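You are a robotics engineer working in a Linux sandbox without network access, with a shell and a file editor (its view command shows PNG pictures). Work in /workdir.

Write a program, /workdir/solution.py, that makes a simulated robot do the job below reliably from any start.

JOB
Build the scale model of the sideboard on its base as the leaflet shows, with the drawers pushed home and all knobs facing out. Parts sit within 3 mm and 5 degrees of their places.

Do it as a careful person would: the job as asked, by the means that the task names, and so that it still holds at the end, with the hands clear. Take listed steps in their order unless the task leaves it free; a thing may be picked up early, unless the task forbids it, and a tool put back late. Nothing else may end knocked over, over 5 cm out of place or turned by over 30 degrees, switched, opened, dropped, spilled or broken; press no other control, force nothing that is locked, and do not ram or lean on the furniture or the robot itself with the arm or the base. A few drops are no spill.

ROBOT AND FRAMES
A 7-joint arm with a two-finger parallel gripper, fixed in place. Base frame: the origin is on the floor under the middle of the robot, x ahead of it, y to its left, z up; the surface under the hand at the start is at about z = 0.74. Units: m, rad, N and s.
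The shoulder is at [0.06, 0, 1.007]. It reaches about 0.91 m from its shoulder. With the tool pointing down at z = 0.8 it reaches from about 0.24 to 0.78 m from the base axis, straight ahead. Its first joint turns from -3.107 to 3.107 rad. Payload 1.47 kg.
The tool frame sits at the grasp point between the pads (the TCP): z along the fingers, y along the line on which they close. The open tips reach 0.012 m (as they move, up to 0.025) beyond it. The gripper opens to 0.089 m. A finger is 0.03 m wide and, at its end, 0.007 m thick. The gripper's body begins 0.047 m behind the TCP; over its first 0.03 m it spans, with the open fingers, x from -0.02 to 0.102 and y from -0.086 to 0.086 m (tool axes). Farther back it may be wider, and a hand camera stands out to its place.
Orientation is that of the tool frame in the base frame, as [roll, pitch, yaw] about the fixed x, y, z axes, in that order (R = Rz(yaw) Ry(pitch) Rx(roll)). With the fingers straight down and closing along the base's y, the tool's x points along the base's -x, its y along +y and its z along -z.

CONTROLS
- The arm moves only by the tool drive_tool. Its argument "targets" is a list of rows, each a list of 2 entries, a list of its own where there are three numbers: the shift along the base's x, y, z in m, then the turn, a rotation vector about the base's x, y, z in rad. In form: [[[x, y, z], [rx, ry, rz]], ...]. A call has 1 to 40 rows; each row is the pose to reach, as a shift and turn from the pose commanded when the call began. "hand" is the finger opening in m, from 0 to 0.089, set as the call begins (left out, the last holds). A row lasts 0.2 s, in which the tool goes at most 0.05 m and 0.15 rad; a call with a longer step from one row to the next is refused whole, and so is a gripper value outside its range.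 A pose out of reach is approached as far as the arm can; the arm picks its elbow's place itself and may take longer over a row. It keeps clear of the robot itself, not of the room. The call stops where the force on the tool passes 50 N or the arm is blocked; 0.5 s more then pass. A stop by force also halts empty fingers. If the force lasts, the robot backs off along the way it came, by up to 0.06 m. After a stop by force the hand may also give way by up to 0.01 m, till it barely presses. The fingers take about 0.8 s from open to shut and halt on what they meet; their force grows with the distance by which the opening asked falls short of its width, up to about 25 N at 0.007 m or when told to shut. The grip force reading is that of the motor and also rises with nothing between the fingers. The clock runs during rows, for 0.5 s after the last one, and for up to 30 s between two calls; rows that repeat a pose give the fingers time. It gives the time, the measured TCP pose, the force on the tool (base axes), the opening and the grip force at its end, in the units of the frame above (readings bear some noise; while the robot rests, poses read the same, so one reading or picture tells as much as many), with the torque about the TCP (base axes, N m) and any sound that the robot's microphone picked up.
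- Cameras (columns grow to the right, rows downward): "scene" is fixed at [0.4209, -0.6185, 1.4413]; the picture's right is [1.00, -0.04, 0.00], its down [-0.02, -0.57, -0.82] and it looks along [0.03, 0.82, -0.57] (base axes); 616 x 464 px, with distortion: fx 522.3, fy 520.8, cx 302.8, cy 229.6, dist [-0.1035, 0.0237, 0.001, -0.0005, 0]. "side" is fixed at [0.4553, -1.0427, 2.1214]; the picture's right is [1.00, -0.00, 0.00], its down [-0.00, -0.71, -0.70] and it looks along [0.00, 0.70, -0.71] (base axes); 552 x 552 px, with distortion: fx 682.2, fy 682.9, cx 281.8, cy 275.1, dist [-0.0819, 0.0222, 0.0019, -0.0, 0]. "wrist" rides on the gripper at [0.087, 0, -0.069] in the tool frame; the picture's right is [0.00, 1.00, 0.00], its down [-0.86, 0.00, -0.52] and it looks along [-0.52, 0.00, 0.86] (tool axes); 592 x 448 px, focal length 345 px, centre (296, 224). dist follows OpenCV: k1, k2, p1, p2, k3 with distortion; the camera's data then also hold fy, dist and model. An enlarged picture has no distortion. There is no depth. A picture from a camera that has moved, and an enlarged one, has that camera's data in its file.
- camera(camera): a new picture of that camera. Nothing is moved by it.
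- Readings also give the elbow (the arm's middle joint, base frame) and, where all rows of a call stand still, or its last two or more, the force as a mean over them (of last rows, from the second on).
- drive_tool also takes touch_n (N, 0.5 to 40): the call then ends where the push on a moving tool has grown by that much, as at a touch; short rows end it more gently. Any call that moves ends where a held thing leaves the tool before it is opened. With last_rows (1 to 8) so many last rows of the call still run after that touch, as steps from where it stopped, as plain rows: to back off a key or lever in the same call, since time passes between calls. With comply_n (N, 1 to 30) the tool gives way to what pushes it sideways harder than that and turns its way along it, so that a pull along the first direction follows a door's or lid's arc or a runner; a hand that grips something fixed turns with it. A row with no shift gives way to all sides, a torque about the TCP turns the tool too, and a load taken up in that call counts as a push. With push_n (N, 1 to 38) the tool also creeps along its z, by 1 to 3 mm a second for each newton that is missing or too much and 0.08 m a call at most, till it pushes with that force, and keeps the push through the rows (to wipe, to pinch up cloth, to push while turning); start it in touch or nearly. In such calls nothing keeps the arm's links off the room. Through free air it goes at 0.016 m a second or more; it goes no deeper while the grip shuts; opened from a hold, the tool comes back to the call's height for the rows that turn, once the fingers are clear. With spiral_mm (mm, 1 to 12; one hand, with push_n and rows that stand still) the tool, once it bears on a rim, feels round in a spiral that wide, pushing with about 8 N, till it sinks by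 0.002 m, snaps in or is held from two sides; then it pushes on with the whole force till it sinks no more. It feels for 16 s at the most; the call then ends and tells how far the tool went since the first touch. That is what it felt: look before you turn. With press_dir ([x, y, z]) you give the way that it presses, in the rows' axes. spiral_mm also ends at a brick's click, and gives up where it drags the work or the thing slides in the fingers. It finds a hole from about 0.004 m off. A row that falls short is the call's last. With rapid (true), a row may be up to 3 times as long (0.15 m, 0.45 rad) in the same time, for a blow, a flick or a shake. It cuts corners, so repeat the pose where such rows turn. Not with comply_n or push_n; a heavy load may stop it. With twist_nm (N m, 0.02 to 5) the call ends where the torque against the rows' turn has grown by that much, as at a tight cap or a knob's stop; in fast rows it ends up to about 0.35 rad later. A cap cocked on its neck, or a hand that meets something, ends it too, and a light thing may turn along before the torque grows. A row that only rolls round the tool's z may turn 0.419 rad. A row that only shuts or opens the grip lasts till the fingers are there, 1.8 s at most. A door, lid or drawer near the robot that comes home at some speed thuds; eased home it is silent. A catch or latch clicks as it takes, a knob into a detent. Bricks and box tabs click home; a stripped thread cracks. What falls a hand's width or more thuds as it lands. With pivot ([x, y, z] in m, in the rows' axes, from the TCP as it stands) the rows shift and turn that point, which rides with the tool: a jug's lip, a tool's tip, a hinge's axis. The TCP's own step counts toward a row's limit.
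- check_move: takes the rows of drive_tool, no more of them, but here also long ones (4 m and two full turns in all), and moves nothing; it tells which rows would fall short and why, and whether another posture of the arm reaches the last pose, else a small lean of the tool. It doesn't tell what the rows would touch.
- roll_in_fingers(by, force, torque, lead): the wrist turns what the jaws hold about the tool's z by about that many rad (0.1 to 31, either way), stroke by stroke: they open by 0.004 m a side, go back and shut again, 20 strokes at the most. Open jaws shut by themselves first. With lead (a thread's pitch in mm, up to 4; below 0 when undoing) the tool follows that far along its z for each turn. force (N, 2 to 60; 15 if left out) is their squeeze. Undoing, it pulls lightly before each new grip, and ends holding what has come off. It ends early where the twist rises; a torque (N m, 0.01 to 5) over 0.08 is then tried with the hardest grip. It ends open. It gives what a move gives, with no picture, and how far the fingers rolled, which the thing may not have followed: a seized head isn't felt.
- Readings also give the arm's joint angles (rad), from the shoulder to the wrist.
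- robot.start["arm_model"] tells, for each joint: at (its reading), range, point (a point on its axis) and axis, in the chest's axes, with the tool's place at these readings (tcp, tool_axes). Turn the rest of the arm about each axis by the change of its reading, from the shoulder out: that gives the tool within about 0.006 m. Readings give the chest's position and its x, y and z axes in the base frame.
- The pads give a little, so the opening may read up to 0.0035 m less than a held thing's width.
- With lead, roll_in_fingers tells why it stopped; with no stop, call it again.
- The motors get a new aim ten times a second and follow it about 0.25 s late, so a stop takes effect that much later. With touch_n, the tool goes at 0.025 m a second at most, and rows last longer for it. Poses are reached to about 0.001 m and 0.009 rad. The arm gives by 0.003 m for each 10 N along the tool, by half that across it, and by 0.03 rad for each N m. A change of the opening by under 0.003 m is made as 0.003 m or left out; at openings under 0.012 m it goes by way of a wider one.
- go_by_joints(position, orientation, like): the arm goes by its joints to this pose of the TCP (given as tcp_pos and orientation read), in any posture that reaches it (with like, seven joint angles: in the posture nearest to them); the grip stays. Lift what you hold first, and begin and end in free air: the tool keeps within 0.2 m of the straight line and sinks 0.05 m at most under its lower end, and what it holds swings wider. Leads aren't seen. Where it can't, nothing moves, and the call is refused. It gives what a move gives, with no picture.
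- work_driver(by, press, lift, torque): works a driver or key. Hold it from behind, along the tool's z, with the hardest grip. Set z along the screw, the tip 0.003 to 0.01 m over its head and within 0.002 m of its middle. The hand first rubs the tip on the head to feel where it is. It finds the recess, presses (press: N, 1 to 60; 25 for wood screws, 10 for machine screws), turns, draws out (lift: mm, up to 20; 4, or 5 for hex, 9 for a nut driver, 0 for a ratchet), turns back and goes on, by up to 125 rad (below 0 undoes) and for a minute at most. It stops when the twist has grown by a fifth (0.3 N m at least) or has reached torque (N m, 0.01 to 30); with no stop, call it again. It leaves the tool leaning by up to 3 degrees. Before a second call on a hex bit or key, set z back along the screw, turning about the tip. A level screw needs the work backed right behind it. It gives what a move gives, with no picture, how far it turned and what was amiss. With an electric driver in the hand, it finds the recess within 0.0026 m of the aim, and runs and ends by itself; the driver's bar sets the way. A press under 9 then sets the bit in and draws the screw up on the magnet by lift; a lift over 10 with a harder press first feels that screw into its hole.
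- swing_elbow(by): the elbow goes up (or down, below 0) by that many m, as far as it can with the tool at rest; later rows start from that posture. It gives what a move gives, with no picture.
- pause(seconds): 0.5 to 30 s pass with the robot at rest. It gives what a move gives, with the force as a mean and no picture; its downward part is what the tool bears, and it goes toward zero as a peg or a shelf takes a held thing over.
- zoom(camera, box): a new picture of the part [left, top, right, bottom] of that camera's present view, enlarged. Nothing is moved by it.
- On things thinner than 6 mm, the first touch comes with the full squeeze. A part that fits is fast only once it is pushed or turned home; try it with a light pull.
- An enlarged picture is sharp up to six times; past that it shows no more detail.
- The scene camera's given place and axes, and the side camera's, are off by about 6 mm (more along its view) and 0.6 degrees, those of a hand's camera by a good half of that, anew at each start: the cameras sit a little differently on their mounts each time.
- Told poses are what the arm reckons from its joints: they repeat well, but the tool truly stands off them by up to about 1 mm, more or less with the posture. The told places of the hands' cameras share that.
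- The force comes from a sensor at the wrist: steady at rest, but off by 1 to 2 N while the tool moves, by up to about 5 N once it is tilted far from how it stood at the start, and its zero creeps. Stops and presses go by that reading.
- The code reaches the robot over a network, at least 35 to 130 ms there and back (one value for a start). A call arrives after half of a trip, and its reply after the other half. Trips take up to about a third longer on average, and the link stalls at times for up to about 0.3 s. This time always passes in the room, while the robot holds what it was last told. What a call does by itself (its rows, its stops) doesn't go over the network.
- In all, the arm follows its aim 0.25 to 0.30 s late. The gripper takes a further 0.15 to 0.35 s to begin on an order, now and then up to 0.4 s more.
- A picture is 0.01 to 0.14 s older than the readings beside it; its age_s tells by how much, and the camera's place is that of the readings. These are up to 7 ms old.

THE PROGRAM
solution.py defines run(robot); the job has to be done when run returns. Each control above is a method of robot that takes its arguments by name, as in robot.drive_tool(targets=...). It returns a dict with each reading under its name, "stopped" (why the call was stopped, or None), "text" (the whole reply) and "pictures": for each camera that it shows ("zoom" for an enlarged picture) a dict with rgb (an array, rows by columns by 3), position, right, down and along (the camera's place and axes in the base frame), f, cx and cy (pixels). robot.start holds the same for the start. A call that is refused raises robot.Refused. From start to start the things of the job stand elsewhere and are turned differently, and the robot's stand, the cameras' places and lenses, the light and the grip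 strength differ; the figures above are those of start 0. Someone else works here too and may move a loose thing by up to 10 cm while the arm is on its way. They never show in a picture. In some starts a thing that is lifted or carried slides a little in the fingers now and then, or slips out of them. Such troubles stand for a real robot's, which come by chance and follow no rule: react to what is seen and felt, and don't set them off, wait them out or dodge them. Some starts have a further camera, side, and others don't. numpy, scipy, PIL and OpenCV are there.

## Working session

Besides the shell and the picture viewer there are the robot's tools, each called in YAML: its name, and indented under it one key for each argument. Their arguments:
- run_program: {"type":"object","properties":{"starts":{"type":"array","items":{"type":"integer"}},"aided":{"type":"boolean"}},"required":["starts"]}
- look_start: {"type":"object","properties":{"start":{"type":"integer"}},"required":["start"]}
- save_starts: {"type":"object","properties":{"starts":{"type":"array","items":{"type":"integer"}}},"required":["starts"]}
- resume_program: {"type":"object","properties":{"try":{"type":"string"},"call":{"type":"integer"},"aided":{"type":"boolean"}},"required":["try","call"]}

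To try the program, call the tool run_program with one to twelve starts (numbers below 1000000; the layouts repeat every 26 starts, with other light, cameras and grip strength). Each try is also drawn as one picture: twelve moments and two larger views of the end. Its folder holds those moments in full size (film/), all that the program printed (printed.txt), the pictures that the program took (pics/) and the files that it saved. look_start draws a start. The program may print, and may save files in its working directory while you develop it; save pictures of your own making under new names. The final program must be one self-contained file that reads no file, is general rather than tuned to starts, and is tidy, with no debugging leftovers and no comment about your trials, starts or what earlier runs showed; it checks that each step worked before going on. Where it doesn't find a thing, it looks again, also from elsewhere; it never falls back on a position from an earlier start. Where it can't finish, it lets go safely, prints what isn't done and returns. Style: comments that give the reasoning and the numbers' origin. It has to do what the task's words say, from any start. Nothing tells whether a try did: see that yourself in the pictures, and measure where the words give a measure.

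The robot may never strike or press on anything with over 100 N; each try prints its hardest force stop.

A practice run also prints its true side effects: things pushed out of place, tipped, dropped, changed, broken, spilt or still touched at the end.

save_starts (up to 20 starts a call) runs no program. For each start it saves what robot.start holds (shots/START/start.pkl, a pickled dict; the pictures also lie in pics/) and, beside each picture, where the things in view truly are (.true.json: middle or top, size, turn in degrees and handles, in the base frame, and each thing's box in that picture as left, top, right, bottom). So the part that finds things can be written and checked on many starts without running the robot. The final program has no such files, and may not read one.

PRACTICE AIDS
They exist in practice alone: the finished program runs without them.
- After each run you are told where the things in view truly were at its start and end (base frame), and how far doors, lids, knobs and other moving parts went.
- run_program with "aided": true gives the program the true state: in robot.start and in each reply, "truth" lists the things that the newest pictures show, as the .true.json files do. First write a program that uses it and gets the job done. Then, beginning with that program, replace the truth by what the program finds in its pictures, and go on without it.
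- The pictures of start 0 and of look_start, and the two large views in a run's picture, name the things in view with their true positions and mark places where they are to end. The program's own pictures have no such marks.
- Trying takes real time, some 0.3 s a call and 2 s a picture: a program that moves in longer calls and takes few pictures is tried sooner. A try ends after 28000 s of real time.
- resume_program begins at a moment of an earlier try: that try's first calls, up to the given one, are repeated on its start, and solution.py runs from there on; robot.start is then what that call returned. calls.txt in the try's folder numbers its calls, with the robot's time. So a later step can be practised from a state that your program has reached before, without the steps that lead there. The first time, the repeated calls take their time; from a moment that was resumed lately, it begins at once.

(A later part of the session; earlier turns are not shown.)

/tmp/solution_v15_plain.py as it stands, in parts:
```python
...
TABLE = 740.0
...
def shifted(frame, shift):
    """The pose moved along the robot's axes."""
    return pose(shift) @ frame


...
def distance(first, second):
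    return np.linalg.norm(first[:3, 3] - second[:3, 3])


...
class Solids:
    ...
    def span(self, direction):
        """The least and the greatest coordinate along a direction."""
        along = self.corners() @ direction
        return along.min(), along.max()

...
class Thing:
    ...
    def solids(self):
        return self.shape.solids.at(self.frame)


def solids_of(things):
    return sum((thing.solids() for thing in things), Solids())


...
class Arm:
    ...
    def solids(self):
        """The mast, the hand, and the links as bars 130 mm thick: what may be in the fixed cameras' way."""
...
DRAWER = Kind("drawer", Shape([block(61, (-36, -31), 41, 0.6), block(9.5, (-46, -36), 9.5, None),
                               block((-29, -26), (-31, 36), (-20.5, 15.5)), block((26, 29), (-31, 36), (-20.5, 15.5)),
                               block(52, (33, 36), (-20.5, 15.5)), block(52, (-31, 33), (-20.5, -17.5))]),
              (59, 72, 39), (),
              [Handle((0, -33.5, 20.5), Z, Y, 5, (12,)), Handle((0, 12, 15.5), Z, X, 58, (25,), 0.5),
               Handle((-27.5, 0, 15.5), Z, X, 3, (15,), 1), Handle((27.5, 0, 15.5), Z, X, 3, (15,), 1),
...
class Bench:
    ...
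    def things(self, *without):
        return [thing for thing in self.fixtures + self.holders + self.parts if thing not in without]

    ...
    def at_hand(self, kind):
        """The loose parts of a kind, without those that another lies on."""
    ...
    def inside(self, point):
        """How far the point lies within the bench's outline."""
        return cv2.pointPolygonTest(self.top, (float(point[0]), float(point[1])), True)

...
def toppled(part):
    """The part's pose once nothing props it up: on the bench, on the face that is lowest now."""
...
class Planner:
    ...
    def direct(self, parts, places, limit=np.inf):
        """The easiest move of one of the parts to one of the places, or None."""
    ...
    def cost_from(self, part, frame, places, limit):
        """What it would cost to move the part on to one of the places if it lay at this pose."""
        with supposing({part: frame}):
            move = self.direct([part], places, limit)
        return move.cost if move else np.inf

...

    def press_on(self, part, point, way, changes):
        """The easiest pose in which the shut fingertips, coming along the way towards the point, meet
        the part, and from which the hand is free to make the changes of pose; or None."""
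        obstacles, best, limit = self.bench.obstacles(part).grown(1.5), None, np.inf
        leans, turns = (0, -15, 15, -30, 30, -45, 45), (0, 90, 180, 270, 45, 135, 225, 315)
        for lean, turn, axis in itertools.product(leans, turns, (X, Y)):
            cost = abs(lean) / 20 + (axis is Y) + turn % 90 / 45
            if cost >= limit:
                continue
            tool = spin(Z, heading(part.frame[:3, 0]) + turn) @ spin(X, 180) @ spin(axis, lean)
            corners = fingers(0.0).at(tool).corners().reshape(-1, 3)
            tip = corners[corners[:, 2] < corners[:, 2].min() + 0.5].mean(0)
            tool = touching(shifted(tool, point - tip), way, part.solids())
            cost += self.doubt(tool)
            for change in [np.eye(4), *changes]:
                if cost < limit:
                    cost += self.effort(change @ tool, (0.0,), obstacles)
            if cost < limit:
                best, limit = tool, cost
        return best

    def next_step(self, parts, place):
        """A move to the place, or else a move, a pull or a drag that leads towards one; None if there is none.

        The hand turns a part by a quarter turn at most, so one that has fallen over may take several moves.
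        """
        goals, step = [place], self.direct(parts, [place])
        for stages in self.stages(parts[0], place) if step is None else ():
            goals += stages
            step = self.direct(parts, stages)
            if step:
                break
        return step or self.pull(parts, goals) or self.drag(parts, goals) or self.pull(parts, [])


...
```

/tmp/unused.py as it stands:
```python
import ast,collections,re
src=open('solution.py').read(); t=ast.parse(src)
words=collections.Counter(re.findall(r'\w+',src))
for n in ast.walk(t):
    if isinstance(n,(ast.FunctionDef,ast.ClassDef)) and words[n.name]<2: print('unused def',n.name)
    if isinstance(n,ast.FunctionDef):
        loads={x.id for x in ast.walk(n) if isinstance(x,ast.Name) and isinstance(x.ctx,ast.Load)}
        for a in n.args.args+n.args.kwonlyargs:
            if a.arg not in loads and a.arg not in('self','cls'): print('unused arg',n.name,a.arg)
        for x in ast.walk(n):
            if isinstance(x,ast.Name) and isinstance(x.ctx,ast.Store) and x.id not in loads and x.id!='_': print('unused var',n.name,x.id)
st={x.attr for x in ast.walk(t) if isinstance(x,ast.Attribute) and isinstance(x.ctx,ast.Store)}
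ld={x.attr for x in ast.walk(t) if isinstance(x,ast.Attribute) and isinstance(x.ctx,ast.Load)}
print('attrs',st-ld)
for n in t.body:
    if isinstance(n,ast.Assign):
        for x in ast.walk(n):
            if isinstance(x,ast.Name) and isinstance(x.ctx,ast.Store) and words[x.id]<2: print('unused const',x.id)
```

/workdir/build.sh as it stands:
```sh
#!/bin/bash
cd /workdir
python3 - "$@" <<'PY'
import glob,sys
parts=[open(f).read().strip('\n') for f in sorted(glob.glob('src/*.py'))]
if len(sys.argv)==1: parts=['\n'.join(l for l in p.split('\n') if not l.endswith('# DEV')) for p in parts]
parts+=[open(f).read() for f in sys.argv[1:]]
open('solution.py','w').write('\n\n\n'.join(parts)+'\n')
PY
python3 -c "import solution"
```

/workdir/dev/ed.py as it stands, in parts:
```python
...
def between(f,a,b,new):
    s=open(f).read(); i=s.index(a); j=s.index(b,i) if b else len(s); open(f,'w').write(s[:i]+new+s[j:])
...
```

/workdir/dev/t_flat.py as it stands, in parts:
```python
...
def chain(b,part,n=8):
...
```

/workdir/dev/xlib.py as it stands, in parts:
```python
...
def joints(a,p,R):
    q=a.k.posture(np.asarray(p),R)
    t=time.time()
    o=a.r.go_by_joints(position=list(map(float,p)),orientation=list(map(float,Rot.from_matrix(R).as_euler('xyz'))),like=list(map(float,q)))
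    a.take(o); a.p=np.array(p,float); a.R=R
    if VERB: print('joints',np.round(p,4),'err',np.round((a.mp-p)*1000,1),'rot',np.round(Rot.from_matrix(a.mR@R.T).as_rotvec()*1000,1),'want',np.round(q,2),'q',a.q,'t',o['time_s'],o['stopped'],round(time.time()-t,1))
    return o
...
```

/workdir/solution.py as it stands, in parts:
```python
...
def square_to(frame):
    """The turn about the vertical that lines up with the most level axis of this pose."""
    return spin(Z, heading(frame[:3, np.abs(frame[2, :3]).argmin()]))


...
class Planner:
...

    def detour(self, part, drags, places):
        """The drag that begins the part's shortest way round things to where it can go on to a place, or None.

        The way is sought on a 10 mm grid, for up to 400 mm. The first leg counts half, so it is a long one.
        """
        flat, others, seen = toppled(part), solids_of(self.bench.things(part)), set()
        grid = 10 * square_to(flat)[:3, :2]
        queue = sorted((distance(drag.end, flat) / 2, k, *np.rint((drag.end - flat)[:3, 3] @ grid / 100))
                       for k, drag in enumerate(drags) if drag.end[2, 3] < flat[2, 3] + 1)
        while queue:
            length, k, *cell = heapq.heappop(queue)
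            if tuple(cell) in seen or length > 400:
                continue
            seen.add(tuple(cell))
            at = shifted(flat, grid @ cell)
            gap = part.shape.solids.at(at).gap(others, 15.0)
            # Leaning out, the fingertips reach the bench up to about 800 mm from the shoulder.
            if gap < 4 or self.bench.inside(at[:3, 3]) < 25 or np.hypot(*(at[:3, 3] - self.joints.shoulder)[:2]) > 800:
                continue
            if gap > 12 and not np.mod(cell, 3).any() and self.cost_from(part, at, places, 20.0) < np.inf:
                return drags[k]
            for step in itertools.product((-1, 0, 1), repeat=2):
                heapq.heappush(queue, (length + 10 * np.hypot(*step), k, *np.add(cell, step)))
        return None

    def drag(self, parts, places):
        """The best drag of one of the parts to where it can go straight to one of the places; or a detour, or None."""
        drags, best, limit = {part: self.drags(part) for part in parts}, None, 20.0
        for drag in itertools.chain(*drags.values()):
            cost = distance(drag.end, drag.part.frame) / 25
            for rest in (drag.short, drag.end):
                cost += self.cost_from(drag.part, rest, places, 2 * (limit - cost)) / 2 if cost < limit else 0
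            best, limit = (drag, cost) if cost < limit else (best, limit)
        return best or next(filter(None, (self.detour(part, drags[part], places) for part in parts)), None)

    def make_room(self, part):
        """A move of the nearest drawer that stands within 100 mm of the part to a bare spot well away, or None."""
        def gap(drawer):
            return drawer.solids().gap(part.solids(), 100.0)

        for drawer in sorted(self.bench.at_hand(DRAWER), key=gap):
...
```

```bash
cd /workdir; for n in 4004 4006 4011 4015 4018 4020; do echo "=== $n"; awk '/^DROP/{p=1} p' runs/066_start$n/log.txt | grep -E "^(DROP|FOUND|drag|pick|raise_board|Trying|Leaving|fill|set_down)|stopped" | awk '/^fill/{c++} c<2' | cut -c1-170 | head -40; done
```

```text
=== 4004
DROP wide backboard (735.9 138.1 741.9 | -83.7 39.2 -39.2) (0, 60)
Trying again: dropped.
set_down call 301 t=451 cpu=72: 
FOUND wide backboard (738.8 141.3 742.0 | -82.7 42.1 -42.1)
drag call 328 t=531 cpu=119: wide backboard by [  94. -129.   -0.] turn 0 tool [ 12. 691. 768.  24. -27. -12.]
      call 330 t=534 drive_tool stopped: stopped in row 8: the force on the tool changed by as much as was asked; the commanded pose now lies on the row's line, as far al
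drag call 334 t=566 cpu=137: wide backboard by [-63.  63.   0.] turn 1 tool [  1. 768. 768. -53.  18. -24.]
      call 336 t=570 drive_tool stopped: stopped in row 9: the force on the tool changed by as much as was asked; the commanded pose now lies on the row's line, as far al
pick call 341 t=590 cpu=145: wide backboard at (769.4 75.0 742.0 | -83.2 40.5 -40.5) tilt 90 cost 4.00 w 89 d 3 tool [  6. 713. 754. 122.   0.   0.]
      call 348 t=602 drive_tool stopped: stopped in row 10: the force on the tool changed by as much as was asked; the commanded pose now lies on the row's line, as far a
Trying again: the fingers did not close on the wide backboard.
FOUND wide backboard (770.8 76.1 742.0 | -83.3 40.4 -40.4)
pick call 377 t=690 cpu=186: wide backboard at (770.6 76.2 742.0 | -83.3 40.4 -40.4) tilt 90 cost 4.00 w 89 d 3 tool [  6. 715. 754. -58.  -0.  -0.]
      call 383 t=700 drive_tool stopped: stopped in row 4: the force on the tool changed by as much as was asked; the commanded pose now lies on the row's line, as far al
      call 386 t=704 drive_tool stopped: stopped in row 3: the held thing left the tool; the commanded pose is now the measured one F=[0.4, 0.9, 0.4] w=76.7
Trying again: the part slipped out of the fingers.
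FOUND wide backboard (774.8 80.6 742.0 | 46.6 96.4 96.4)
pick call 412 t=781 cpu=222: wide backboard at (774.6 80.8 742.0 | 46.6 96.5 96.5) tilt 90 cost 4.00 w 89 d 3 tool [  6. 719. 754. 122.   0.   0.]
Trying again: the fingers did not close on the wide backboard.
FOUND wide backboard (765.0 80.7 742.0 | -43.7 -99.1 99.1)
drag call 448 t=886 cpu=264: wide backboard by [-30.  -4.  -0.] turn 0 tool [  7. 710. 768.  36.  -0.   0.]
      call 450 t=889 drive_tool stopped: stopped in row 8: the force on the tool changed by as much as was asked; the commanded pose now lies on the row's line, as far al
pick call 454 t=906 cpu=274: wide backboard at (737.1 77.6 742.0 | -43.7 -99.1 99.1) tilt 90 cost 4.00 w 89 d 3 tool [  7. 682. 754. -54.   0.   0.]
      call 460 t=916 drive_tool stopped: stopped in row 4: the force on the tool changed by as much as was asked; the commanded pose now lies on the row's line, as far al
raise_board call 482 t=950 cpu=276: tilt 0 z 767 swing 48 open 26 lean 42 tool [  92.  568.  782. -141.   33.   26.]
pick call 487 t=960 cpu=276: wide backboard at (-3.4 528.5 799.7 | -39.3 18.1 -47.1) tilt 42 cost 0.00 w 4 d 16 tool [  94.  553.  839. -143.   34.   25.]
      call 500 t=978 drive_tool stopped: stopped in row 29: the force on the tool changed by as much as was asked; the commanded pose now lies on the row's line, as far a
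fill call 516 t=1000 cpu=280: ===== wide backboard lens (-1.2 -4.1 0.7 | 0.1 -0.0 -0.1)
pick call 518 t=1005 cpu=280: wide backboard at (622.2 125.4 792.6 | -0.1 0.3 132.5) tilt 0 cost 0.00 w 4 d 16 tool [ 13. 576. 846. -60.  -0.   0.]
      call 538 t=1035 drive_tool stopped: stopped in row 29: the force on the tool changed by as much as was asked; the commanded pose now lies on the row's line, as far 
=== 4006
DROP wide backboard (754.7 250.5 742.1 | -74.5 60.3 -60.4) (0, 70)
Trying again: dropped.
set_down call 297 t=462 cpu=72: 
FOUND wide backboard (780.9 262.2 767.7 | -64.5 -81.7 117.4)
raise_board call 327 t=547 cpu=111: tilt 25 z 768 swing 58 open 22 lean 21 tool [ 20. 721. 795. -62.   4. -21.]
pick call 332 t=559 cpu=111: wide backboard at (794.5 290.1 797.7 | -37.5 -13.1 130.5) tilt 31 cost 1.90 w 4 d 6 tool [ 23. 758. 854. -65.   3. -21.]
      call 346 t=584 drive_tool stopped: stopped in row 29: the force on the tool changed by as much as was asked; the commanded pose now lies on the row's line, as far a
fill call 361 t=601 cpu=115: ===== wide backboard lens (-0.6 -4.6 -5.8 | 0.6 0.0 -0.0)
pick call 364 t=611 cpu=115: wide backboard at (681.5 141.0 792.5 | 0.1 -0.1 -45.0) tilt 0 cost 0.00 w 4 d 16 tool [ 13. 637. 845. 122.   0.  -0.]
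      call 379 t=634 drive_tool stopped: stopped in row 29: the force on the tool changed by as much as was asked; the commanded pose now lies on the row's line, as far a
=== 4011
DROP wide backboard (732.5 132.7 741.9 | -40.3 -102.1 102.1) (0, 70)
Trying again: dropped.
set_down call 315 t=476 cpu=78: 
FOUND wide backboard (736.1 138.6 742.0 | 49.6 93.6 93.6)
pick call 342 t=552 cpu=120: wide backboard at (736.1 137.8 742.0 | 49.6 93.6 93.6) tilt 90 cost 4.00 w 89 d 3 tool [ 12. 690. 754. 113.  -0.  -0.]
      call 348 t=561 drive_tool stopped: stopped in row 3: the force on the tool changed by as much as was asked; the commanded pose now lies on the row's line, as far al
raise_board call 375 t=598 cpu=124: tilt 0 z 767 swing 35 open 20 lean 55 tool [ 90. 510. 780. 130. -36.  42.]
pick call 380 t=607 cpu=124: wide backboard at (102.0 464.4 792.5 | 119.0 43.0 22.4) tilt 125 cost 0.00 w 4 d 16 tool [ 88. 498. 823. 131. -36.  41.]
      call 397 t=631 drive_tool stopped: stopped in row 29: the force on the tool changed by as much as was asked; the commanded pose now lies on the row's line, as far a
fill call 412 t=648 cpu=128: ===== wide backboard lens (-1.9 0.6 -0.7 | -0.1 -0.1 -0.3)
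pick call 420 t=667 cpu=128: wide backboard at (732.9 45.4 793.0 | -0.1 -0.2 -40.2) tilt 0 cost 0.00 w 4 d 16 tool [  4. 674. 846. -44.  -0.  -0.]
      call 435 t=690 drive_tool stopped: stopped in row 29: the force on the tool changed by as much as was asked; the commanded pose now lies on the row's line, as far a
=== 4015
DROP wide backboard (505.5 -570.7 742.3 | -67.1 -72.6 72.7) (0, 60)
Trying again: dropped.
set_down call 299 t=457 cpu=75: 
FOUND wide backboard (509.2 -567.3 742.0 | 69.7 68.6 68.6)
drag call 330 t=546 cpu=119: wide backboard by [ 0. 29. -0.] turn 0 tool [-52. 723. 769. -39.  12.  -9.]
      call 332 t=549 drive_tool stopped: stopped in row 7: the force on the tool changed by as much as was asked; the commanded pose now lies on the row's line, as far al
drag call 336 t=564 cpu=126: wide backboard by [22. 22. -0.] turn 0 tool [-50. 702. 768.  50.  -0.   0.]
      call 338 t=567 drive_tool stopped: stopped in row 7: the force on the tool changed by as much as was asked; the commanded pose now lies on the row's line, as far al
pick call 342 t=579 cpu=130: wide backboard at (529.6 -519.5 742.0 | 70.5 67.4 67.4) tilt 90 cost 4.00 w 89 d 3 tool [-48. 700. 754. -45.   0.  -0.]
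      call 345 t=583 drive_tool stopped: stopped in row 9: the force on the tool changed by as much as was asked; the commanded pose now lies on the row's line, as far al
      call 347 t=588 drive_tool stopped: stopped in row 1: the held thing left the tool; the commanded pose is now the measured one F=[-0.6, 1.2, 2.1] w=76.0
Trying again: the part slipped out of the fingers.
FOUND wide backboard (533.8 -521.2 742.0 | 70.6 67.2 67.2)
Trying again: the wide backboard is not where it was.
FOUND wide backboard (503.9 -518.4 742.0 | -70.6 -67.3 67.3)
drag call 397 t=742 cpu=205: wide backboard by [ 19. -23.  -0.] turn 0 tool [ -49.  683.  768. -133.   -0.    0.]
      call 399 t=745 drive_tool stopped: stopped in row 7: the force on the tool changed by as much as was asked; the commanded pose now lies on the row's line, as far al
pick call 403 t=756 cpu=209: wide backboard at (522.4 -539.4 742.0 | -70.9 -66.6 66.6) tilt 90 cost 4.00 w 89 d 3 tool [-49. 711. 754. -44.  -0.  -0.]
      call 409 t=766 drive_tool stopped: stopped in row 4: the force on the tool changed by as much as was asked; the commanded pose now lies on the row's line, as far al
      call 412 t=770 drive_tool stopped: stopped in row 3: the held thing left the tool; the commanded pose is now the measured one F=[0.0, 0.2, -0.1] w=76.8
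Trying again: the part slipped out of the fingers.
FOUND wide backboard (528.2 -540.8 742.0 | -71.0 -66.5 66.5)
pick call 438 t=847 cpu=244: wide backboard at (528.2 -541.0 742.0 | -71.0 -66.5 66.5) tilt 90 cost 4.00 w 89 d 3 tool [-49. 716. 754. 135.  -0.  -0.]
Trying again: the fingers did not close on the wide backboard.
FOUND wide backboard (533.4 -540.7 742.0 | 71.4 65.9 65.9)
pick call 474 t=943 cpu=278: wide backboard at (533.1 -540.2 742.0 | 71.3 66.0 66.0) tilt 90 cost 4.00 w 89 d 3 tool [-49. 718. 754. -46.  -0.  -0.]
      call 477 t=948 drive_tool stopped: stopped in row 9: the force on the tool changed by as much as was asked; the commanded pose now lies on the row's line, as far al
      call 479 t=954 drive_tool stopped: stopped in row 1: the held thing left the tool; the commanded pose is now the measured one F=[-1.1, 0.8, 5.2] w=70.7
Trying again: the part slipped out of the fingers.
      call 481 t=955 drive_tool stopped: stopped in row 1: the held thing left the tool; the commanded pose is now the measured one F=[-0.1, 0.1, 0.0] w=76.8
Leaving this place for now: the part slipped out of the fingers.
fill call 481 t=955 cpu=278: ===== wide backboard lens (-0.2 -1.0 0.3 | -0.1 0.1 0.0)
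drag call 486 t=979 cpu=291: wide backboard by [ 1. 45. -0.] turn 0 tool [-49. 724. 769.  44. -11. -10.]
      call 488 t=983 drive_tool stopped: stopped in row 8: the force on the tool changed by as much as was asked; the commanded pose now lies on the row's line, as far al
pick call 492 t=997 cpu=296: wide backboard at (541.7 -498.0 742.0 | 71.5 65.7 65.7) tilt 90 cost 4.00 w 89 d 3 tool [-46. 693. 754. 131.  -0.  -0.]
      call 495 t=1002 drive_tool stopped: stopped in row 9: the force on the tool changed by as much as was asked; the commanded pose now lies on the row's line, as far a
      call 497 t=1007 drive_tool stopped: stopped in row 1: the held thing left the tool; the commanded pose is now the measured one F=[-0.9, 0.1, 2.1] w=77.1
Trying again: the part slipped out of the fingers.
FOUND wide backboard (550.6 -499.4 742.0 | 71.2 66.3 66.3)
drag call 524 t=1092 cpu=337: wide backboard by [ 4. 45. -0.] turn 0 tool [-46. 699. 768.  42.   0.   0.]
=== 4018
DROP narrow backboard (830.8 21.9 742.3 | -85.5 -33.2 33.2) (0, 60)
Trying again: dropped.
set_down call 383 t=571 cpu=81: 
FOUND narrow backboard (833.9 20.1 744.3 | 84.5 35.4 29.9)
pick call 460 t=774 cpu=163: drawer at (754.6 -14.3 760.6 | -0.1 0.1 -36.7) tilt 0 cost 0.00 w 5 d 12 tool [ -3. 676. 794. -33.  -0.   0.]
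      call 478 t=800 drive_tool stopped: stopped in row 9: the force on the tool changed by as much as was asked; the commanded pose now lies on the row's line, as far al
drag call 486 t=860 cpu=205: narrow backboard by [-64.   1.   0.] turn 0 tool [  1. 769. 768. -49.  20. -23.]
      call 488 t=864 drive_tool stopped: stopped in row 9: the force on the tool changed by as much as was asked; the commanded pose now lies on the row's line, as far al
drag call 496 t=914 cpu=236: narrow backboard by [-30.   0.   0.] turn 0 tool [  2. 731. 769. -51.   9. -12.]
      call 498 t=918 drive_tool stopped: stopped in row 8: the force on the tool changed by as much as was asked; the commanded pose now lies on the row's line, as far al
pick call 505 t=952 cpu=257: narrow backboard at (768.5 20.3 742.0 | 85.9 31.8 31.8) tilt 90 cost 3.00 w 68 d 3 tool [  2. 709. 760. 129.  -0.  -0.]
raise_board call 529 t=987 cpu=259: tilt 0 z 767 swing 48 open 26 lean 42 tool [ 77. 516. 782.  67.  17.  39.]
pick call 534 t=997 cpu=259: narrow backboard at (138.5 455.0 799.8 | 132.3 -43.3 -16.6) tilt 138 cost 0.00 w 4 d 16 tool [ 78. 494. 839.  65.  18.  38.]
      call 546 t=1009 drive_tool stopped: stopped in row 5: the force on the tool changed by as much as was asked; the commanded pose now lies on the row's line, as far a
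      call 550 t=1019 drive_tool stopped: stopped in row 29: the force on the tool changed by as much as was asked; the commanded pose now lies on the row's line, as far 
fill call 567 t=1044 cpu=263: ===== narrow backboard lens (-2.2 -0.3 -6.6 | 0.2 -0.4 0.2)
pick call 569 t=1048 cpu=263: narrow backboard at (590.0 57.6 792.8 | 0.1 0.0 -36.7) tilt 0 cost 0.00 w 4 d 16 tool [  6. 533. 846. -43.   0.  -0.]
      call 592 t=1077 drive_tool stopped: stopped in row 29: the force on the tool changed by as much as was asked; the commanded pose now lies on the row's line, as far 
=== 4020
DROP wide backboard (564.0 -351.5 741.8 | -29.1 110.7 -110.7) (5, 70)
Trying again: dropped.
set_down call 307 t=472 cpu=78: 
FOUND wide backboard (563.1 -355.8 758.6 | 23.3 -85.7 -126.2)
pick call 336 t=561 cpu=123: drawer at (649.7 -424.6 760.6 | 0.1 -0.0 -27.3) tilt 0 cost 0.40 w 5 d 12 tool [-38. 731. 795.  11.   2.  -8.]
      call 350 t=581 drive_tool stopped: stopped in row 10: the force on the tool changed by as much as was asked; the commanded pose now lies on the row's line, as far a
drag call 354 t=598 cpu=133: wide backboard by [ 45.   0. -16.] turn 22 tool [-35. 616. 791. -24.   0.  -0.]
      call 356 t=601 drive_tool stopped: stopped in row 7: the force on the tool changed by as much as was asked; the commanded pose now lies on the row's line, as far al
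Trying again: the wide backboard is not where it was.
FOUND wide backboard (567.8 -358.3 742.0 | -87.0 -27.2 27.2)
drag call 385 t=685 cpu=181: wide backboard by [ 26. -37.  -0.] turn 0 tool [-35. 614. 771. -20.   5.  14.]
      call 387 t=688 drive_tool stopped: stopped in row 7: the force on the tool changed by as much as was asked; the commanded pose now lies on the row's line, as far al
pick call 391 t=700 cpu=185: wide backboard at (592.8 -393.6 742.0 | -86.6 -28.9 28.9) tilt 90 cost 4.00 w 89 d 3 tool [-36. 662. 754.  73.   0.   0.]
      call 394 t=706 drive_tool stopped: stopped in row 10: the force on the tool changed by as much as was asked; the commanded pose now lies on the row's line, as far a
      call 397 t=710 drive_tool stopped: stopped in row 3: the force on the tool changed by as much as was asked; the commanded pose now lies on the row's line, as far al
      call 401 t=717 drive_tool stopped: stopped in row 10: the held thing left the tool; the commanded pose is now the measured one F=[-0.8, -0.9, 0.1] w=76.8
Trying again: the part slipped out of the fingers.
FOUND wide backboard (727.7 -160.7 865.2 | 103.2 -116.8 -30.9)
drag call 430 t=799 cpu=221: wide backboard by [-122.    3. -123.] turn 59 tool [-14. 690. 914. -83.   2. -15.]
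      call 432 t=802 drive_tool stopped: stopped in row 9: the force on the tool changed by as much as was asked; the commanded pose now lies on the row's line, as far al
Trying again: the wide backboard is not where it was.
FOUND wide backboard (590.3 -269.8 742.0 | 89.9 4.9 4.9)
drag call 460 t=881 cpu=267: wide backboard by [ -0. -89.   0.] turn 0 tool [-27. 596. 768. 123.  -0.   0.]
      call 462 t=884 drive_tool stopped: stopped in row 7: the force on the tool changed by as much as was asked; the commanded pose now lies on the row's line, as far al
pick call 467 t=906 cpu=272: wide backboard at (591.0 -357.0 742.0 | 89.9 5.8 5.8) tilt 90 cost 4.00 w 89 d 3 tool [ -34.  640.  754. -139.   -0.    0.]
      call 473 t=915 drive_tool stopped: stopped in row 4: the force on the tool changed by as much as was asked; the commanded pose now lies on the row's line, as far al
      call 476 t=919 drive_tool stopped: stopped in row 3: the held thing left the tool; the commanded pose is now the measured one F=[-1.1, -0.3, -0.3] w=77.1
Trying again: the part slipped out of the fingers.
FOUND wide backboard (592.2 -364.0 742.0 | 89.9 5.7 5.7)
pick call 503 t=1001 cpu=318: wide backboard at (592.0 -363.7 742.0 | 89.9 5.7 5.7) tilt 90 cost 4.00 w 89 d 3 tool [ -34.  644.  754. -138.   -0.    0.]
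      call 506 t=1006 drive_tool stopped: stopped in row 9: the force on the tool changed by as much as was asked; the commanded pose now lies on the row's line, as far a
      call 509 t=1010 drive_tool stopped: stopped in row 3: the force on the tool changed by as much as was asked; the commanded pose now lies on the row's line, as far a
raise_board call 538 t=1050 cpu=321: tilt 0 z 768 swing 35 open 20 lean 55 tool [ 48. 418. 780. -50. -35.  42.]
pick call 543 t=1060 cpu=321: wide backboard at (336.3 253.8 793.1 | 1.2 82.4 158.3) tilt 55 cost 0.00 w 4 d 16 tool [ 47. 407. 823. -49. -36.  41.]
      call 556 t=1081 drive_tool stopped: stopped in row 29: the force on the tool changed by as much as was asked; the commanded pose now lies on the row's line, as far 
fill call 571 t=1098 cpu=324: ===== wide backboard lens (0.0 -1.6 2.2 | 0.4 -0.3 0.0)
pick call 573 t=1103 cpu=324: wide backboard at (485.7 -441.9 793.2 | -0.1 -0.1 -75.7) tilt 0 cost 0.00 w 4 d 16 tool [-46. 614. 846. -30.  -0.  -0.]
      call 588 t=1125 drive_tool stopped: stopped in row 29: the force on the tool changed by as much as was asked; the commanded pose now lies on the row's line, as far 
```

```bash
cd /workdir && cat > /tmp/e.py <<'EOF'
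from dev.ed import *
between(F,'''    def detour(self, part, drags, places):''','''    def press_on(''','''    def detour(self, part, drags, places):
        """The drag that begins the part's shortest way round things to where it can go on to a place, or None.

        The way is sought on a 10 mm grid, for up to 400 mm. The first leg counts half, so it is a long one.
        """
        flat, others, seen = toppled(part), solids_of(self.bench.things(part)), set()
        grid = 10 * square_to(flat)[:3, :2]
        queue = sorted((distance(drag.end, flat) / 2, k, *np.rint((drag.end - flat)[:3, 3] @ grid / 100))
                       for k, drag in enumerate(drags) if drag.end[2, 3] < flat[2, 3] + 1)
        while queue:
            length, k, *cell = heapq.heappop(queue)
            if tuple(cell) in seen or length > 400:
                continue
            seen.add(tuple(cell))
            at = shifted(flat, grid @ cell)
            gap = part.shape.solids.at(at).gap(others, 15.0)
            # Leaning out, the fingertips reach the bench up to about 800 mm from the shoulder.
            if gap < 4 or self.bench.inside(at[:3, 3]) < 25 or np.hypot(*(at[:3, 3] - self.joints.shoulder)[:2]) > 800:
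                continue
            # Looking for a grasp is slow, so it is done every 30 mm, where there is room for a finger.
            if gap > 12 and not np.mod(cell, 3).any() and self.cost_from(part, at, places, 20.0) < np.inf:
                return drags[k]
            for step in itertools.product((-1, 0, 1), repeat=2):
                heapq.heappush(queue, (length + 10 * np.hypot(*step), k, *np.add(cell, step)))
        return None

    def drag(self, parts, places):
        """The best drag of one of the parts to where it can go straight to one of the places; or a detour, or None."""
        drags, best, limit = {part: self.drags(part) for part in parts}, None, 20.0
        for drag in itertools.chain(*drags.values()):
            cost = distance(drag.end, drag.part.frame) / 25
            # It must be possible to take the part whether it lags or not.
            for rest in (drag.short, drag.end):
                if cost < limit:
                    cost += self.cost_from(drag.part, rest, places, 2 * (limit - cost)) / 2
            best, limit = (drag, cost) if cost < limit else (best, limit)
        return best or next(filter(None, (self.detour(part, drags[part], places) for part in parts)), None)

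    def make_room(self, part):
        """A move of the nearest drawer on the bench, if it is within a board's length of the part; or None.

        It goes 250 mm away, out of the reach of the hand's body and of the part's way.
        """
        gaps = {drawer: drawer.solids().gap(part.solids(), 100.0) for drawer in self.bench.at_hand(DRAWER)
                if drawer is not part and drawer.solids().span(Z)[0] < TABLE + 2}
        for drawer in sorted((drawer for drawer in gaps if gaps[drawer] < 100), key=gaps.get):
            spots = itertools.chain(*self.spots(drawer)[:1])
            move = self.direct([drawer], [spot for spot in spots if distance(spot.frame, part.frame) > 250])
            if move:
                return move
        return None

''')
sub(F,'''        """A move to the place, or else a move, a pull or a drag that leads towards one; None if there is none.
''','''        """A move to the place, or else a move, a pull or a drag that leads towards one or makes room; or None.
''')
sub(F,'''It goes 250 mm away, out of the reach of the hand's body and of the part's way.''','''It goes at least 250 mm away, which is clear of the hand's body and of most drags.''')
EOF
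PYTHONPATH=. python3 /tmp/e.py; ./build.sh; for f in src/*.py; do awk 'length>120 && !/# DEV$/ {print FILENAME":"NR}' $f; done; python3 /tmp/unused.py; diff /tmp/solution_v15_plain.py solution.py; timeout 200 dev/py -m dev.t_flat3 22,25,38,11
```

```text
unused def __add__
attrs set()
18a19
> import heapq
1707a1709,1713
> def square_to(frame):
>     """The turn about the vertical that lines up with the most level axis of this pose."""
>     return spin(Z, heading(frame[:3, np.abs(frame[2, :3]).argmin()]))
> 
> 
1910,1911c1916,1919
<         ways = [self.inward(part.frame)] + [(guide.frame @ spin(Z, angle))[:3, 0] for angle in range(0, 360, 45)
<                                             for guide in filter(None, (self.bench.base, holder))]
---
>         # Wedged between two things, it only comes out along its own edges.
>         guides = [square_to(flat)] + [guide.frame for guide in filter(None, (self.bench.base, holder))]
>         ways = [self.inward(part.frame)] + [(guide @ spin(Z, angle))[:3, 0] for angle in range(0, 360, 45)
>                                             for guide in guides]
1923c1931,1957
<         return filter(None, drags)
---
>         return list(filter(None, drags))
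> 
>     def detour(self, part, drags, places):
>         """The drag that begins the part's shortest way round things to where it can go on to a place, or None.
> 
>         The way is sought on a 10 mm grid, for up to 400 mm. The first leg counts half, so it is a long one.
>         """
>         flat, others, seen = toppled(part), solids_of(self.bench.things(part)), set()
>         grid = 10 * square_to(flat)[:3, :2]
>         queue = sorted((distance(drag.end, flat) / 2, k, *np.rint((drag.end - flat)[:3, 3] @ grid / 100))
>                        for k, drag in enumerate(drags) if drag.end[2, 3] < flat[2, 3] + 1)
>         while queue:
>             length, k, *cell = heapq.heappop(queue)
>             if tuple(cell) in seen or length > 400:
>                 continue
>             seen.add(tuple(cell))
>             at = shifted(flat, grid @ cell)
>             gap = part.shape.solids.at(at).gap(others, 15.0)
>             # Leaning out, the fingertips reach the bench up to about 800 mm from the shoulder.
>             if gap < 4 or self.bench.inside(at[:3, 3]) < 25 or np.hypot(*(at[:3, 3] - self.joints.shoulder)[:2]) > 800:
>                 continue
>             # Looking for a grasp is slow, so it is done every 30 mm, where there is room for a finger.
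>             if gap > 12 and not np.mod(cell, 3).any() and self.cost_from(part, at, places, 20.0) < np.inf:
>                 return drags[k]
>             for step in itertools.product((-1, 0, 1), repeat=2):
>                 heapq.heappush(queue, (length + 10 * np.hypot(*step), k, *np.add(cell, step)))
>         return None
1926c1960,1972
<         """The best drag of one of the parts to where it can go straight to one of the places, or None.
---
>         """The best drag of one of the parts to where it can go straight to one of the places; or a detour, or None."""
>         drags, best, limit = {part: self.drags(part) for part in parts}, None, 20.0
>         for drag in itertools.chain(*drags.values()):
>             cost = distance(drag.end, drag.part.frame) / 25
>             # It must be possible to take the part whether it lags or not.
>             for rest in (drag.short, drag.end):
>                 if cost < limit:
>                     cost += self.cost_from(drag.part, rest, places, 2 * (limit - cost)) / 2
>             best, limit = (drag, cost) if cost < limit else (best, limit)
>         return best or next(filter(None, (self.detour(part, drags[part], places) for part in parts)), None)
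> 
>     def make_room(self, part):
>         """A move of the nearest drawer on the bench, if it is within a board's length of the part; or None.
1928c1974
<         Failing that, it is the best one after which a second drag, towards the robot, gets it there.
---
>         It goes at least 250 mm away, which is clear of the hand's body and of most drags.
1930,1942c1976,1983
<         drags, best, limit = [drag for part in parts for drag in self.drags(part)], None, 20.0
<         for further in (0, 65, 120):
<             for drag in drags:
<                 part, last, cost = drag.part, drag, distance(drag.end, drag.part.frame) / 25
<                 if further and cost < limit:
<                     with supposing({part: drag.short}):
<                         last = self.drag_to(part, shifted(toppled(part), further * self.inward(part.frame)))
<                 if last and cost < limit:
<                     cost += self.cost_from(part, last.short, places, limit - cost)
<                     best, limit = (drag, cost) if cost < limit else (best, limit)
<             if best:
<                 break
<         return best
---
>         gaps = {drawer: drawer.solids().gap(part.solids(), 100.0) for drawer in self.bench.at_hand(DRAWER)
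>                 if drawer is not part and drawer.solids().span(Z)[0] < TABLE + 2}
>         for drawer in sorted((drawer for drawer in gaps if gaps[drawer] < 100), key=gaps.get):
>             spots = itertools.chain(*self.spots(drawer)[:1])
>             move = self.direct([drawer], [spot for spot in spots if distance(spot.frame, part.frame) > 250])
>             if move:
>                 return move
>         return None
1966c2007
<         """A move to the place, or else a move, a pull or a drag that leads towards one; None if there is none.
---
>         """A move to the place, or else a move, a pull or a drag that leads towards one or makes room; or None.
1976c2017,2018
<         return step or self.pull(parts, goals) or self.drag(parts, goals) or self.pull(parts, [])
---
>         return (step or self.pull(parts, goals) or self.drag(parts, goals) or self.pull(parts, [])
>                 or self.make_room(parts[0]))
23
22 L24 door at [ 436. -213.] r=485: clear drawer 216 9s | place w8 d7 c3.5 0s
25 L2 narrow backboard at [832.  25.] r=832: clear drawer 541 12s | drag 65 17s | ledge w68 d3 c3.0 5s | place SCOOP48 w4 d16 c0.0 0s
38 L16 wide backboard at [ 563. -351.] r=663: clear drawer 499 5s | drag 30 7s | ledge w89 d3 c4.0 3s | place SCOOP35 w4 d16 c0.0 0s
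11 L11 wide backboard at [ 506. -571.] r=763: drag 65 4s | drag 120 8s | ledge w89 d3 c4.0 3s | place SCOOP35 w4 d16 c0.0 0s
```

```bash
cd /workdir && cat /tmp/fronts.py | head -30; dev/py /tmp/fronts.py 066 0 8 v/e1.png
```

```text
import sys, glob, os, json
import numpy as np
from PIL import Image, ImageDraw, ImageEnhance
run = sys.argv[1]
dirs = sorted(glob.glob(f'runs/{run}_start*'), key=lambda d: int(d.split('start')[1]))
dirs = dirs[int(sys.argv[2]):int(sys.argv[3])]
W, H = 500, 400
im = Image.new('RGB', (W * 4, H * ((len(dirs) + 1) // 2)))
k = 0
num = lambda f: int(os.path.basename(f).split('_')[0])
for d in dirs:
    w = sorted(glob.glob(d + '/pics/*_wrist.png'), key=num)
    z = [f for f in sorted(glob.glob(d + '/pics/*_zoom.png'), key=num) if num(w[-2]) < num(f) < num(w[-1])]
    for f in z[:2]:
        a = Image.open(f).convert('RGB')
        a = Image.fromarray((255 * (np.asarray(a) / 255.) ** 0.65).astype('uint8'))
        a.thumbnail((W, H), Image.LANCZOS)
        ImageDraw.Draw(a).text((4, 4), d.split('/')[1] + ' ' + os.path.basename(f), fill=(255, 255, 0))
        im.paste(a, ((k % 4) * W, (k // 4) * H)); k += 1
    k += k % 2
im.save(sys.argv[4])
```

```bash
cd /workdir && sed -n '/^def follow/,/^def \|^if __name__/p' dev/t_shelf3.py; timeout 300 dev/py -u -m dev.t_shelf4
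```

```text
def follow(b,part,tray):
    pl=Planner(b.arm.joints,b); out=[]; t0=time.process_time()
    place=[q for q in (p.at(b.base.frame) for p in STEPS[2] if p.kind is part.kind)][1]
    pulled=False
    for it in range(8):
        s=pl.next_step([part],place)
        if isinstance(s,Pull):
            out.append('PULL %.0f'%np.linalg.norm(s.shift))
            for t in b.load_of(s.tray): t.frame=shifted(t.frame,s.shift)
            continue
        if s is None: out.append('NONE'); break
        if isinstance(s,Drag):
            out.append('drag %.0f z%.0f'%(distance(s.end,part.frame),s.end[2,3]-TABLE)); part.frame=s.end
            continue
        g=s.grasp; out.append(f"{'place' if s.place is place else 'stage'} w{g.width:.0f} r{np.degrees(np.arcsin(abs(g.tool[2,1]))):.0f} p{np.degrees(np.arcsin(abs(g.tool[2,0]))):.0f} d{g.depth:.0f} c{s.cost:.1f}")
        if s.place is place: break
        part.frame=s.goal
    return ' | '.join(out)+' (%.0fs)'%(time.process_time()-t0)
W,N=WIDE_SHELF,NARROW_SHELF
ORDER=[(W,-47,-48),(W,-47,48),(N,62,-48),(N,62,48)]
def one(seed):
L23 (-47,18) left 1 tilt 20: drag 30 z21 | stage w56 r3 p45 d12 c5.0 | place w56 r0 p8 d10 c0.6 (5s)
L23 (-40,84) left 1 tilt -22: drag 37 z21 | stage w56 r3 p45 d12 c5.0 | place w56 r0 p8 d10 c0.6 (4s)
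L23 (-45,0) left 1 tilt -0: NONE (4s)
L24 (-47,18) left 1 tilt 20: PULL 38 | NONE (6s)
L24 (-40,84) left 1 tilt -22: NONE (2s)
L24 (-45,0) left 1 tilt -0: NONE (3s)
L10 (-47,18) left 1 tilt 20: drag 30 z21 | place w56 r7 p18 d12 c3.5 (5s)
L10 (-40,84) left 1 tilt -22: drag 37 z21 | place w56 r7 p18 d12 c3.5 (9s)
L10 (-45,0) left 1 tilt -0: drag 120 z3 | stage w56 r0 p45 d5 c6.3 | place w56 r0 p0 d10 c0.0 (4s)
L1 (-47,18) left 1 tilt 20: drag 30 z21 | stage w56 r3 p45 d12 c5.1 | place w56 r0 p0 d10 c0.2 (4s)
L1 (-40,84) left 1 tilt -22: drag 37 z21 | stage w56 r3 p45 d12 c5.1 | place w56 r0 p0 d10 c0.2 (7s)
L1 (-45,0) left 1 tilt -0: NONE (3s)
L17 (-47,18) left 1 tilt 20: drag 30 z21 | place w56 r4 p8 d12 c1.6 (3s)
L17 (-40,84) left 1 tilt -22: drag 37 z21 | place w56 r4 p8 d12 c1.6 (8s)
L17 (-45,0) left 1 tilt -0: drag 120 z3 | place w56 r0 p8 d5 c2.2 (3s)
L19 (-47,18) left 1 tilt 20: drag 30 z21 | place w56 r0 p30 d10 c2.5 (4s)
L19 (-40,84) left 1 tilt -22: drag 37 z21 | place w56 r0 p30 d10 c2.5 (4s)
L19 (-45,0) left 1 tilt -0: NONE (4s)
L22 (-47,18) left 1 tilt 20: drag 30 z21 | place w56 r7 p18 d12 c3.3 (5s)
L22 (-40,84) left 1 tilt -22: drag 37 z21 | place w56 r7 p18 d12 c3.3 (6s)
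L22 (-45,0) left 1 tilt -0: drag 120 z3 | stage w56 r0 p45 d5 c5.5 | place w56 r0 p0 d10 c0.0 (4s)
```

View /workdir/v/e1.png

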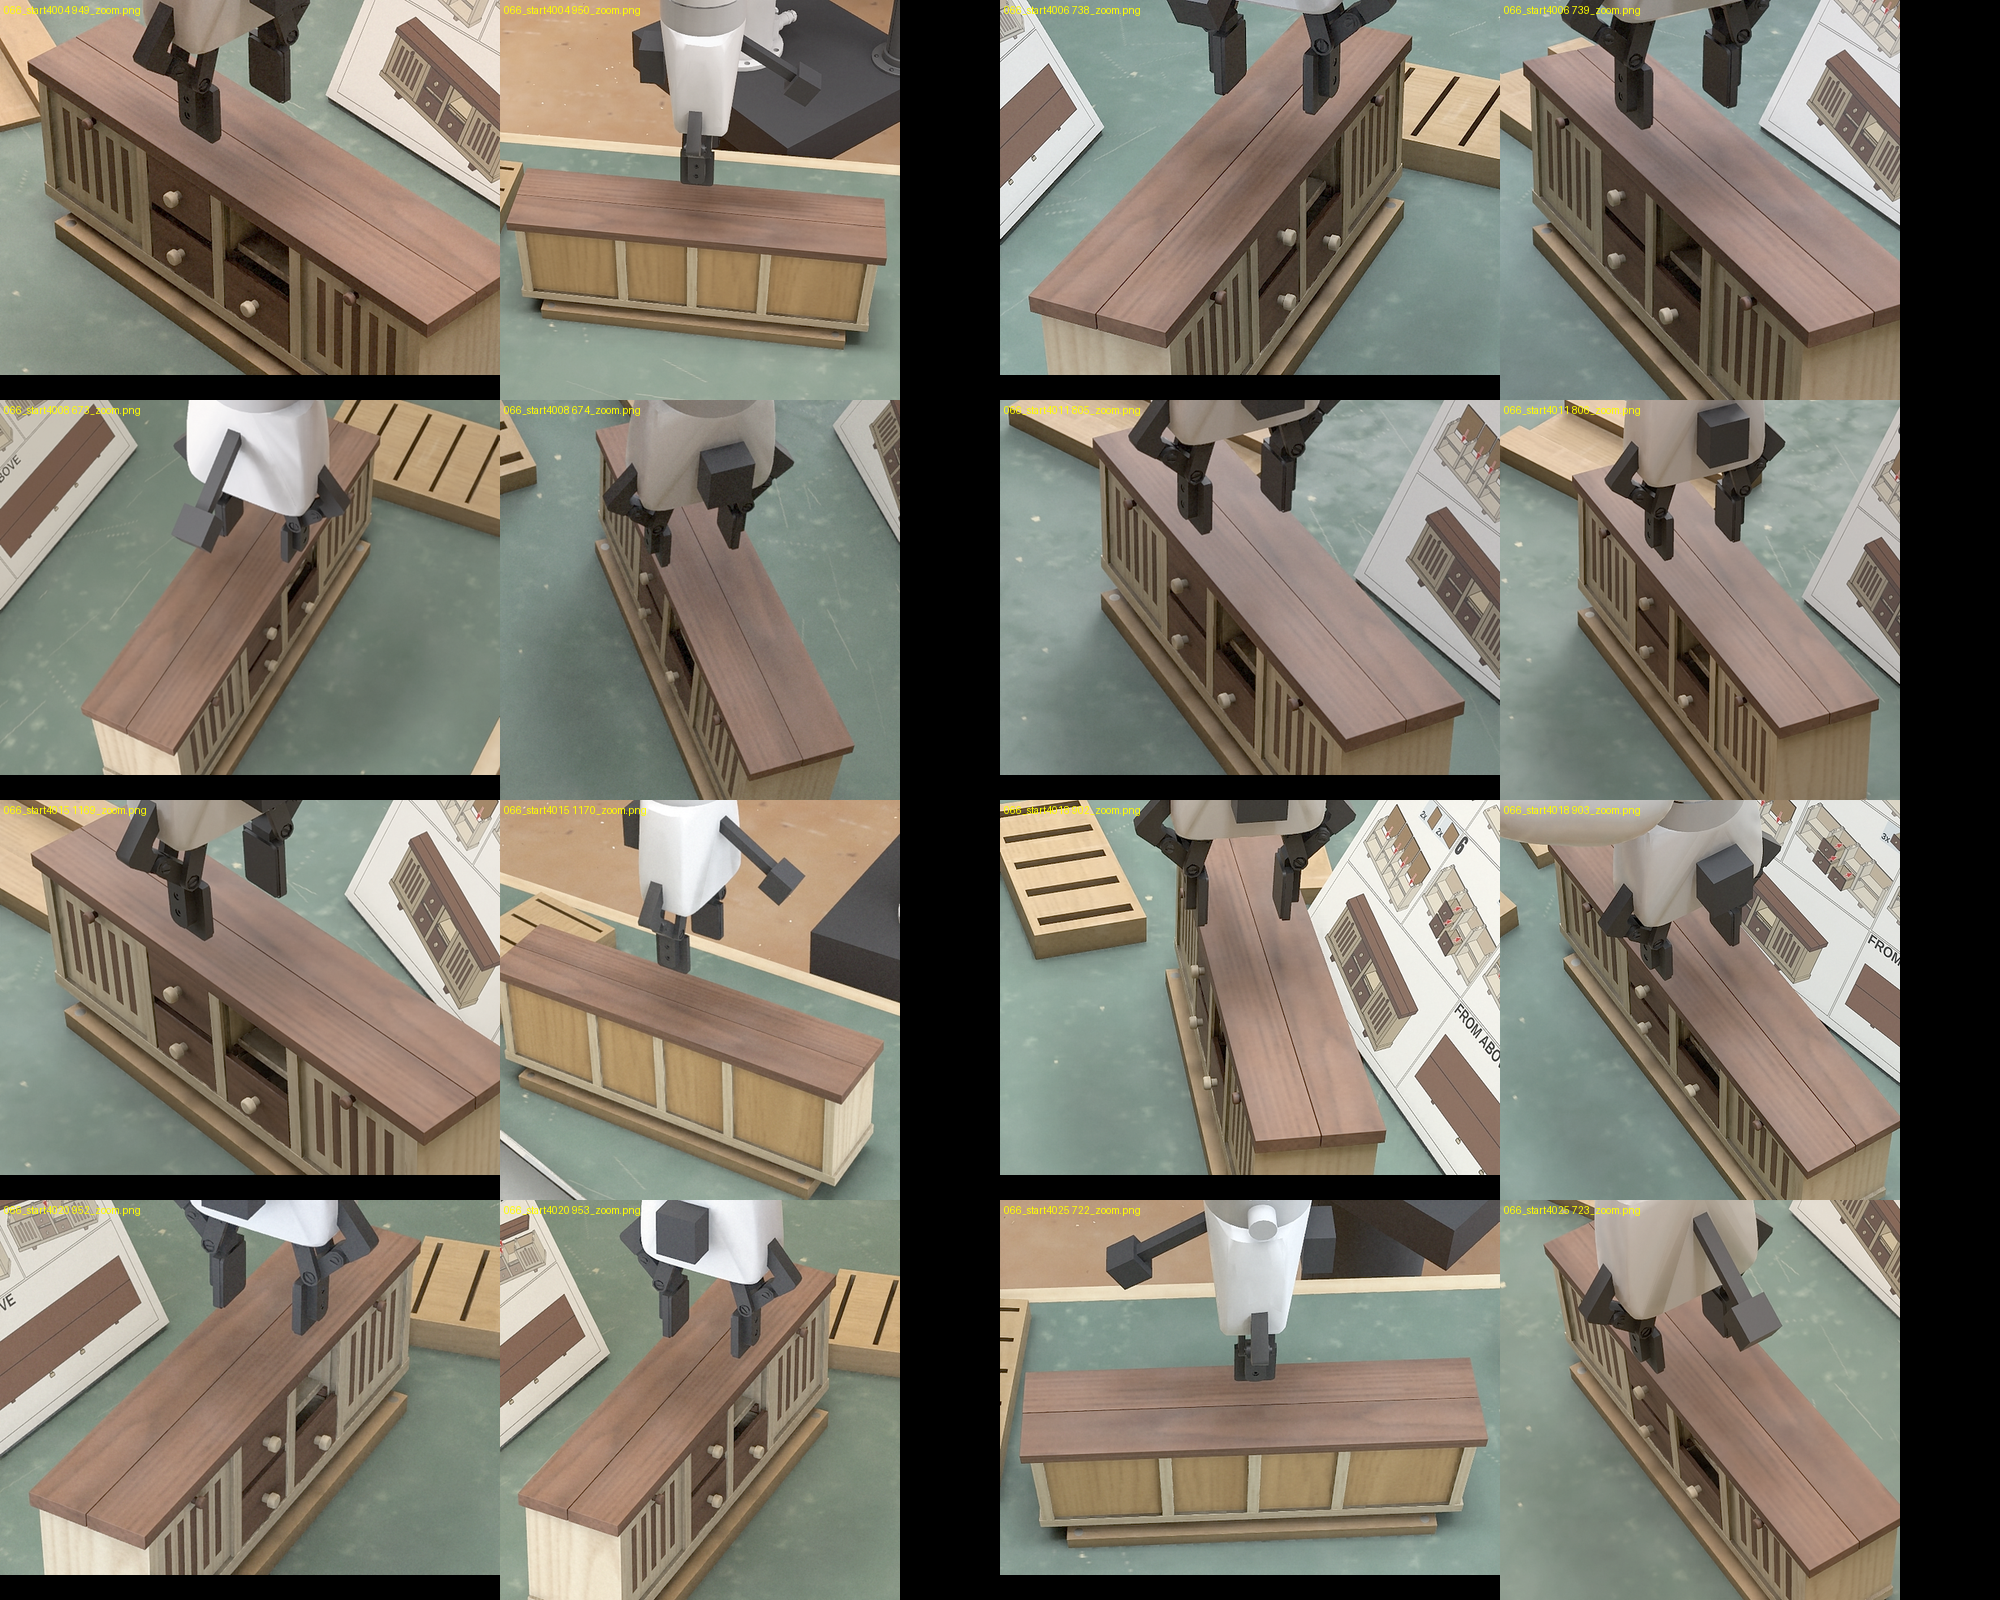

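```bash
cd /workdir && rm -rf /tmp/src_v16 && cp -r src /tmp/src_v16 && cp solution.py /tmp/solution_v16_plain.py && cp /tmp/src_v15/*.py src/ && timeout 200 dev/py -u -m dev.t_shelf4; cp /tmp/src_v16/*.py src/; diff -r src /tmp/src_v16 && echo restored
```

```text
L23 (-47,18) left 1 tilt 20: drag 30 z21 | stage w56 r3 p45 d12 c5.0 | place w56 r0 p8 d10 c0.6 (4s)
L23 (-40,84) left 1 tilt -22: drag 37 z21 | stage w56 r3 p45 d12 c5.0 | place w56 r0 p8 d10 c0.6 (3s)
L23 (-45,0) left 1 tilt -0: NONE (3s)
L24 (-47,18) left 1 tilt 20: PULL 38 | NONE (5s)
L24 (-40,84) left 1 tilt -22: NONE (2s)
L24 (-45,0) left 1 tilt -0: NONE (3s)
L10 (-47,18) left 1 tilt 20: drag 30 z21 | place w56 r7 p18 d12 c3.5 (4s)
L10 (-40,84) left 1 tilt -22: drag 37 z21 | place w56 r7 p18 d12 c3.5 (6s)
L10 (-45,0) left 1 tilt -0: drag 120 z3 | stage w56 r0 p45 d5 c6.3 | place w56 r0 p0 d10 c0.0 (3s)
L1 (-47,18) left 1 tilt 20: drag 30 z21 | stage w56 r3 p45 d12 c5.1 | place w56 r0 p0 d10 c0.2 (4s)
L1 (-40,84) left 1 tilt -22: drag 37 z21 | stage w56 r3 p45 d12 c5.1 | place w56 r0 p0 d10 c0.2 (5s)
L1 (-45,0) left 1 tilt -0: drag 120 z3 | drag 65 z3 | place w56 r0 p30 d5 c3.0 (7s)
L17 (-47,18) left 1 tilt 20: drag 30 z21 | place w56 r4 p8 d12 c1.6 (3s)
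L17 (-40,84) left 1 tilt -22: drag 37 z21 | place w56 r4 p8 d12 c1.6 (6s)
L17 (-45,0) left 1 tilt -0: drag 120 z3 | place w56 r0 p8 d5 c2.2 (2s)
L19 (-47,18) left 1 tilt 20: drag 30 z21 | place w56 r0 p30 d10 c2.5 (3s)
L19 (-40,84) left 1 tilt -22: drag 37 z21 | place w56 r0 p30 d10 c2.5 (3s)
L19 (-45,0) left 1 tilt -0: NONE (3s)
L22 (-47,18) left 1 tilt 20: drag 30 z21 | place w56 r7 p18 d12 c3.3 (4s)
L22 (-40,84) left 1 tilt -22: drag 37 z21 | place w56 r7 p18 d12 c3.3 (4s)
L22 (-45,0) left 1 tilt -0: drag 120 z3 | stage w56 r0 p45 d5 c5.5 | place w56 r0 p0 d10 c0.0 (3s)
restored
```

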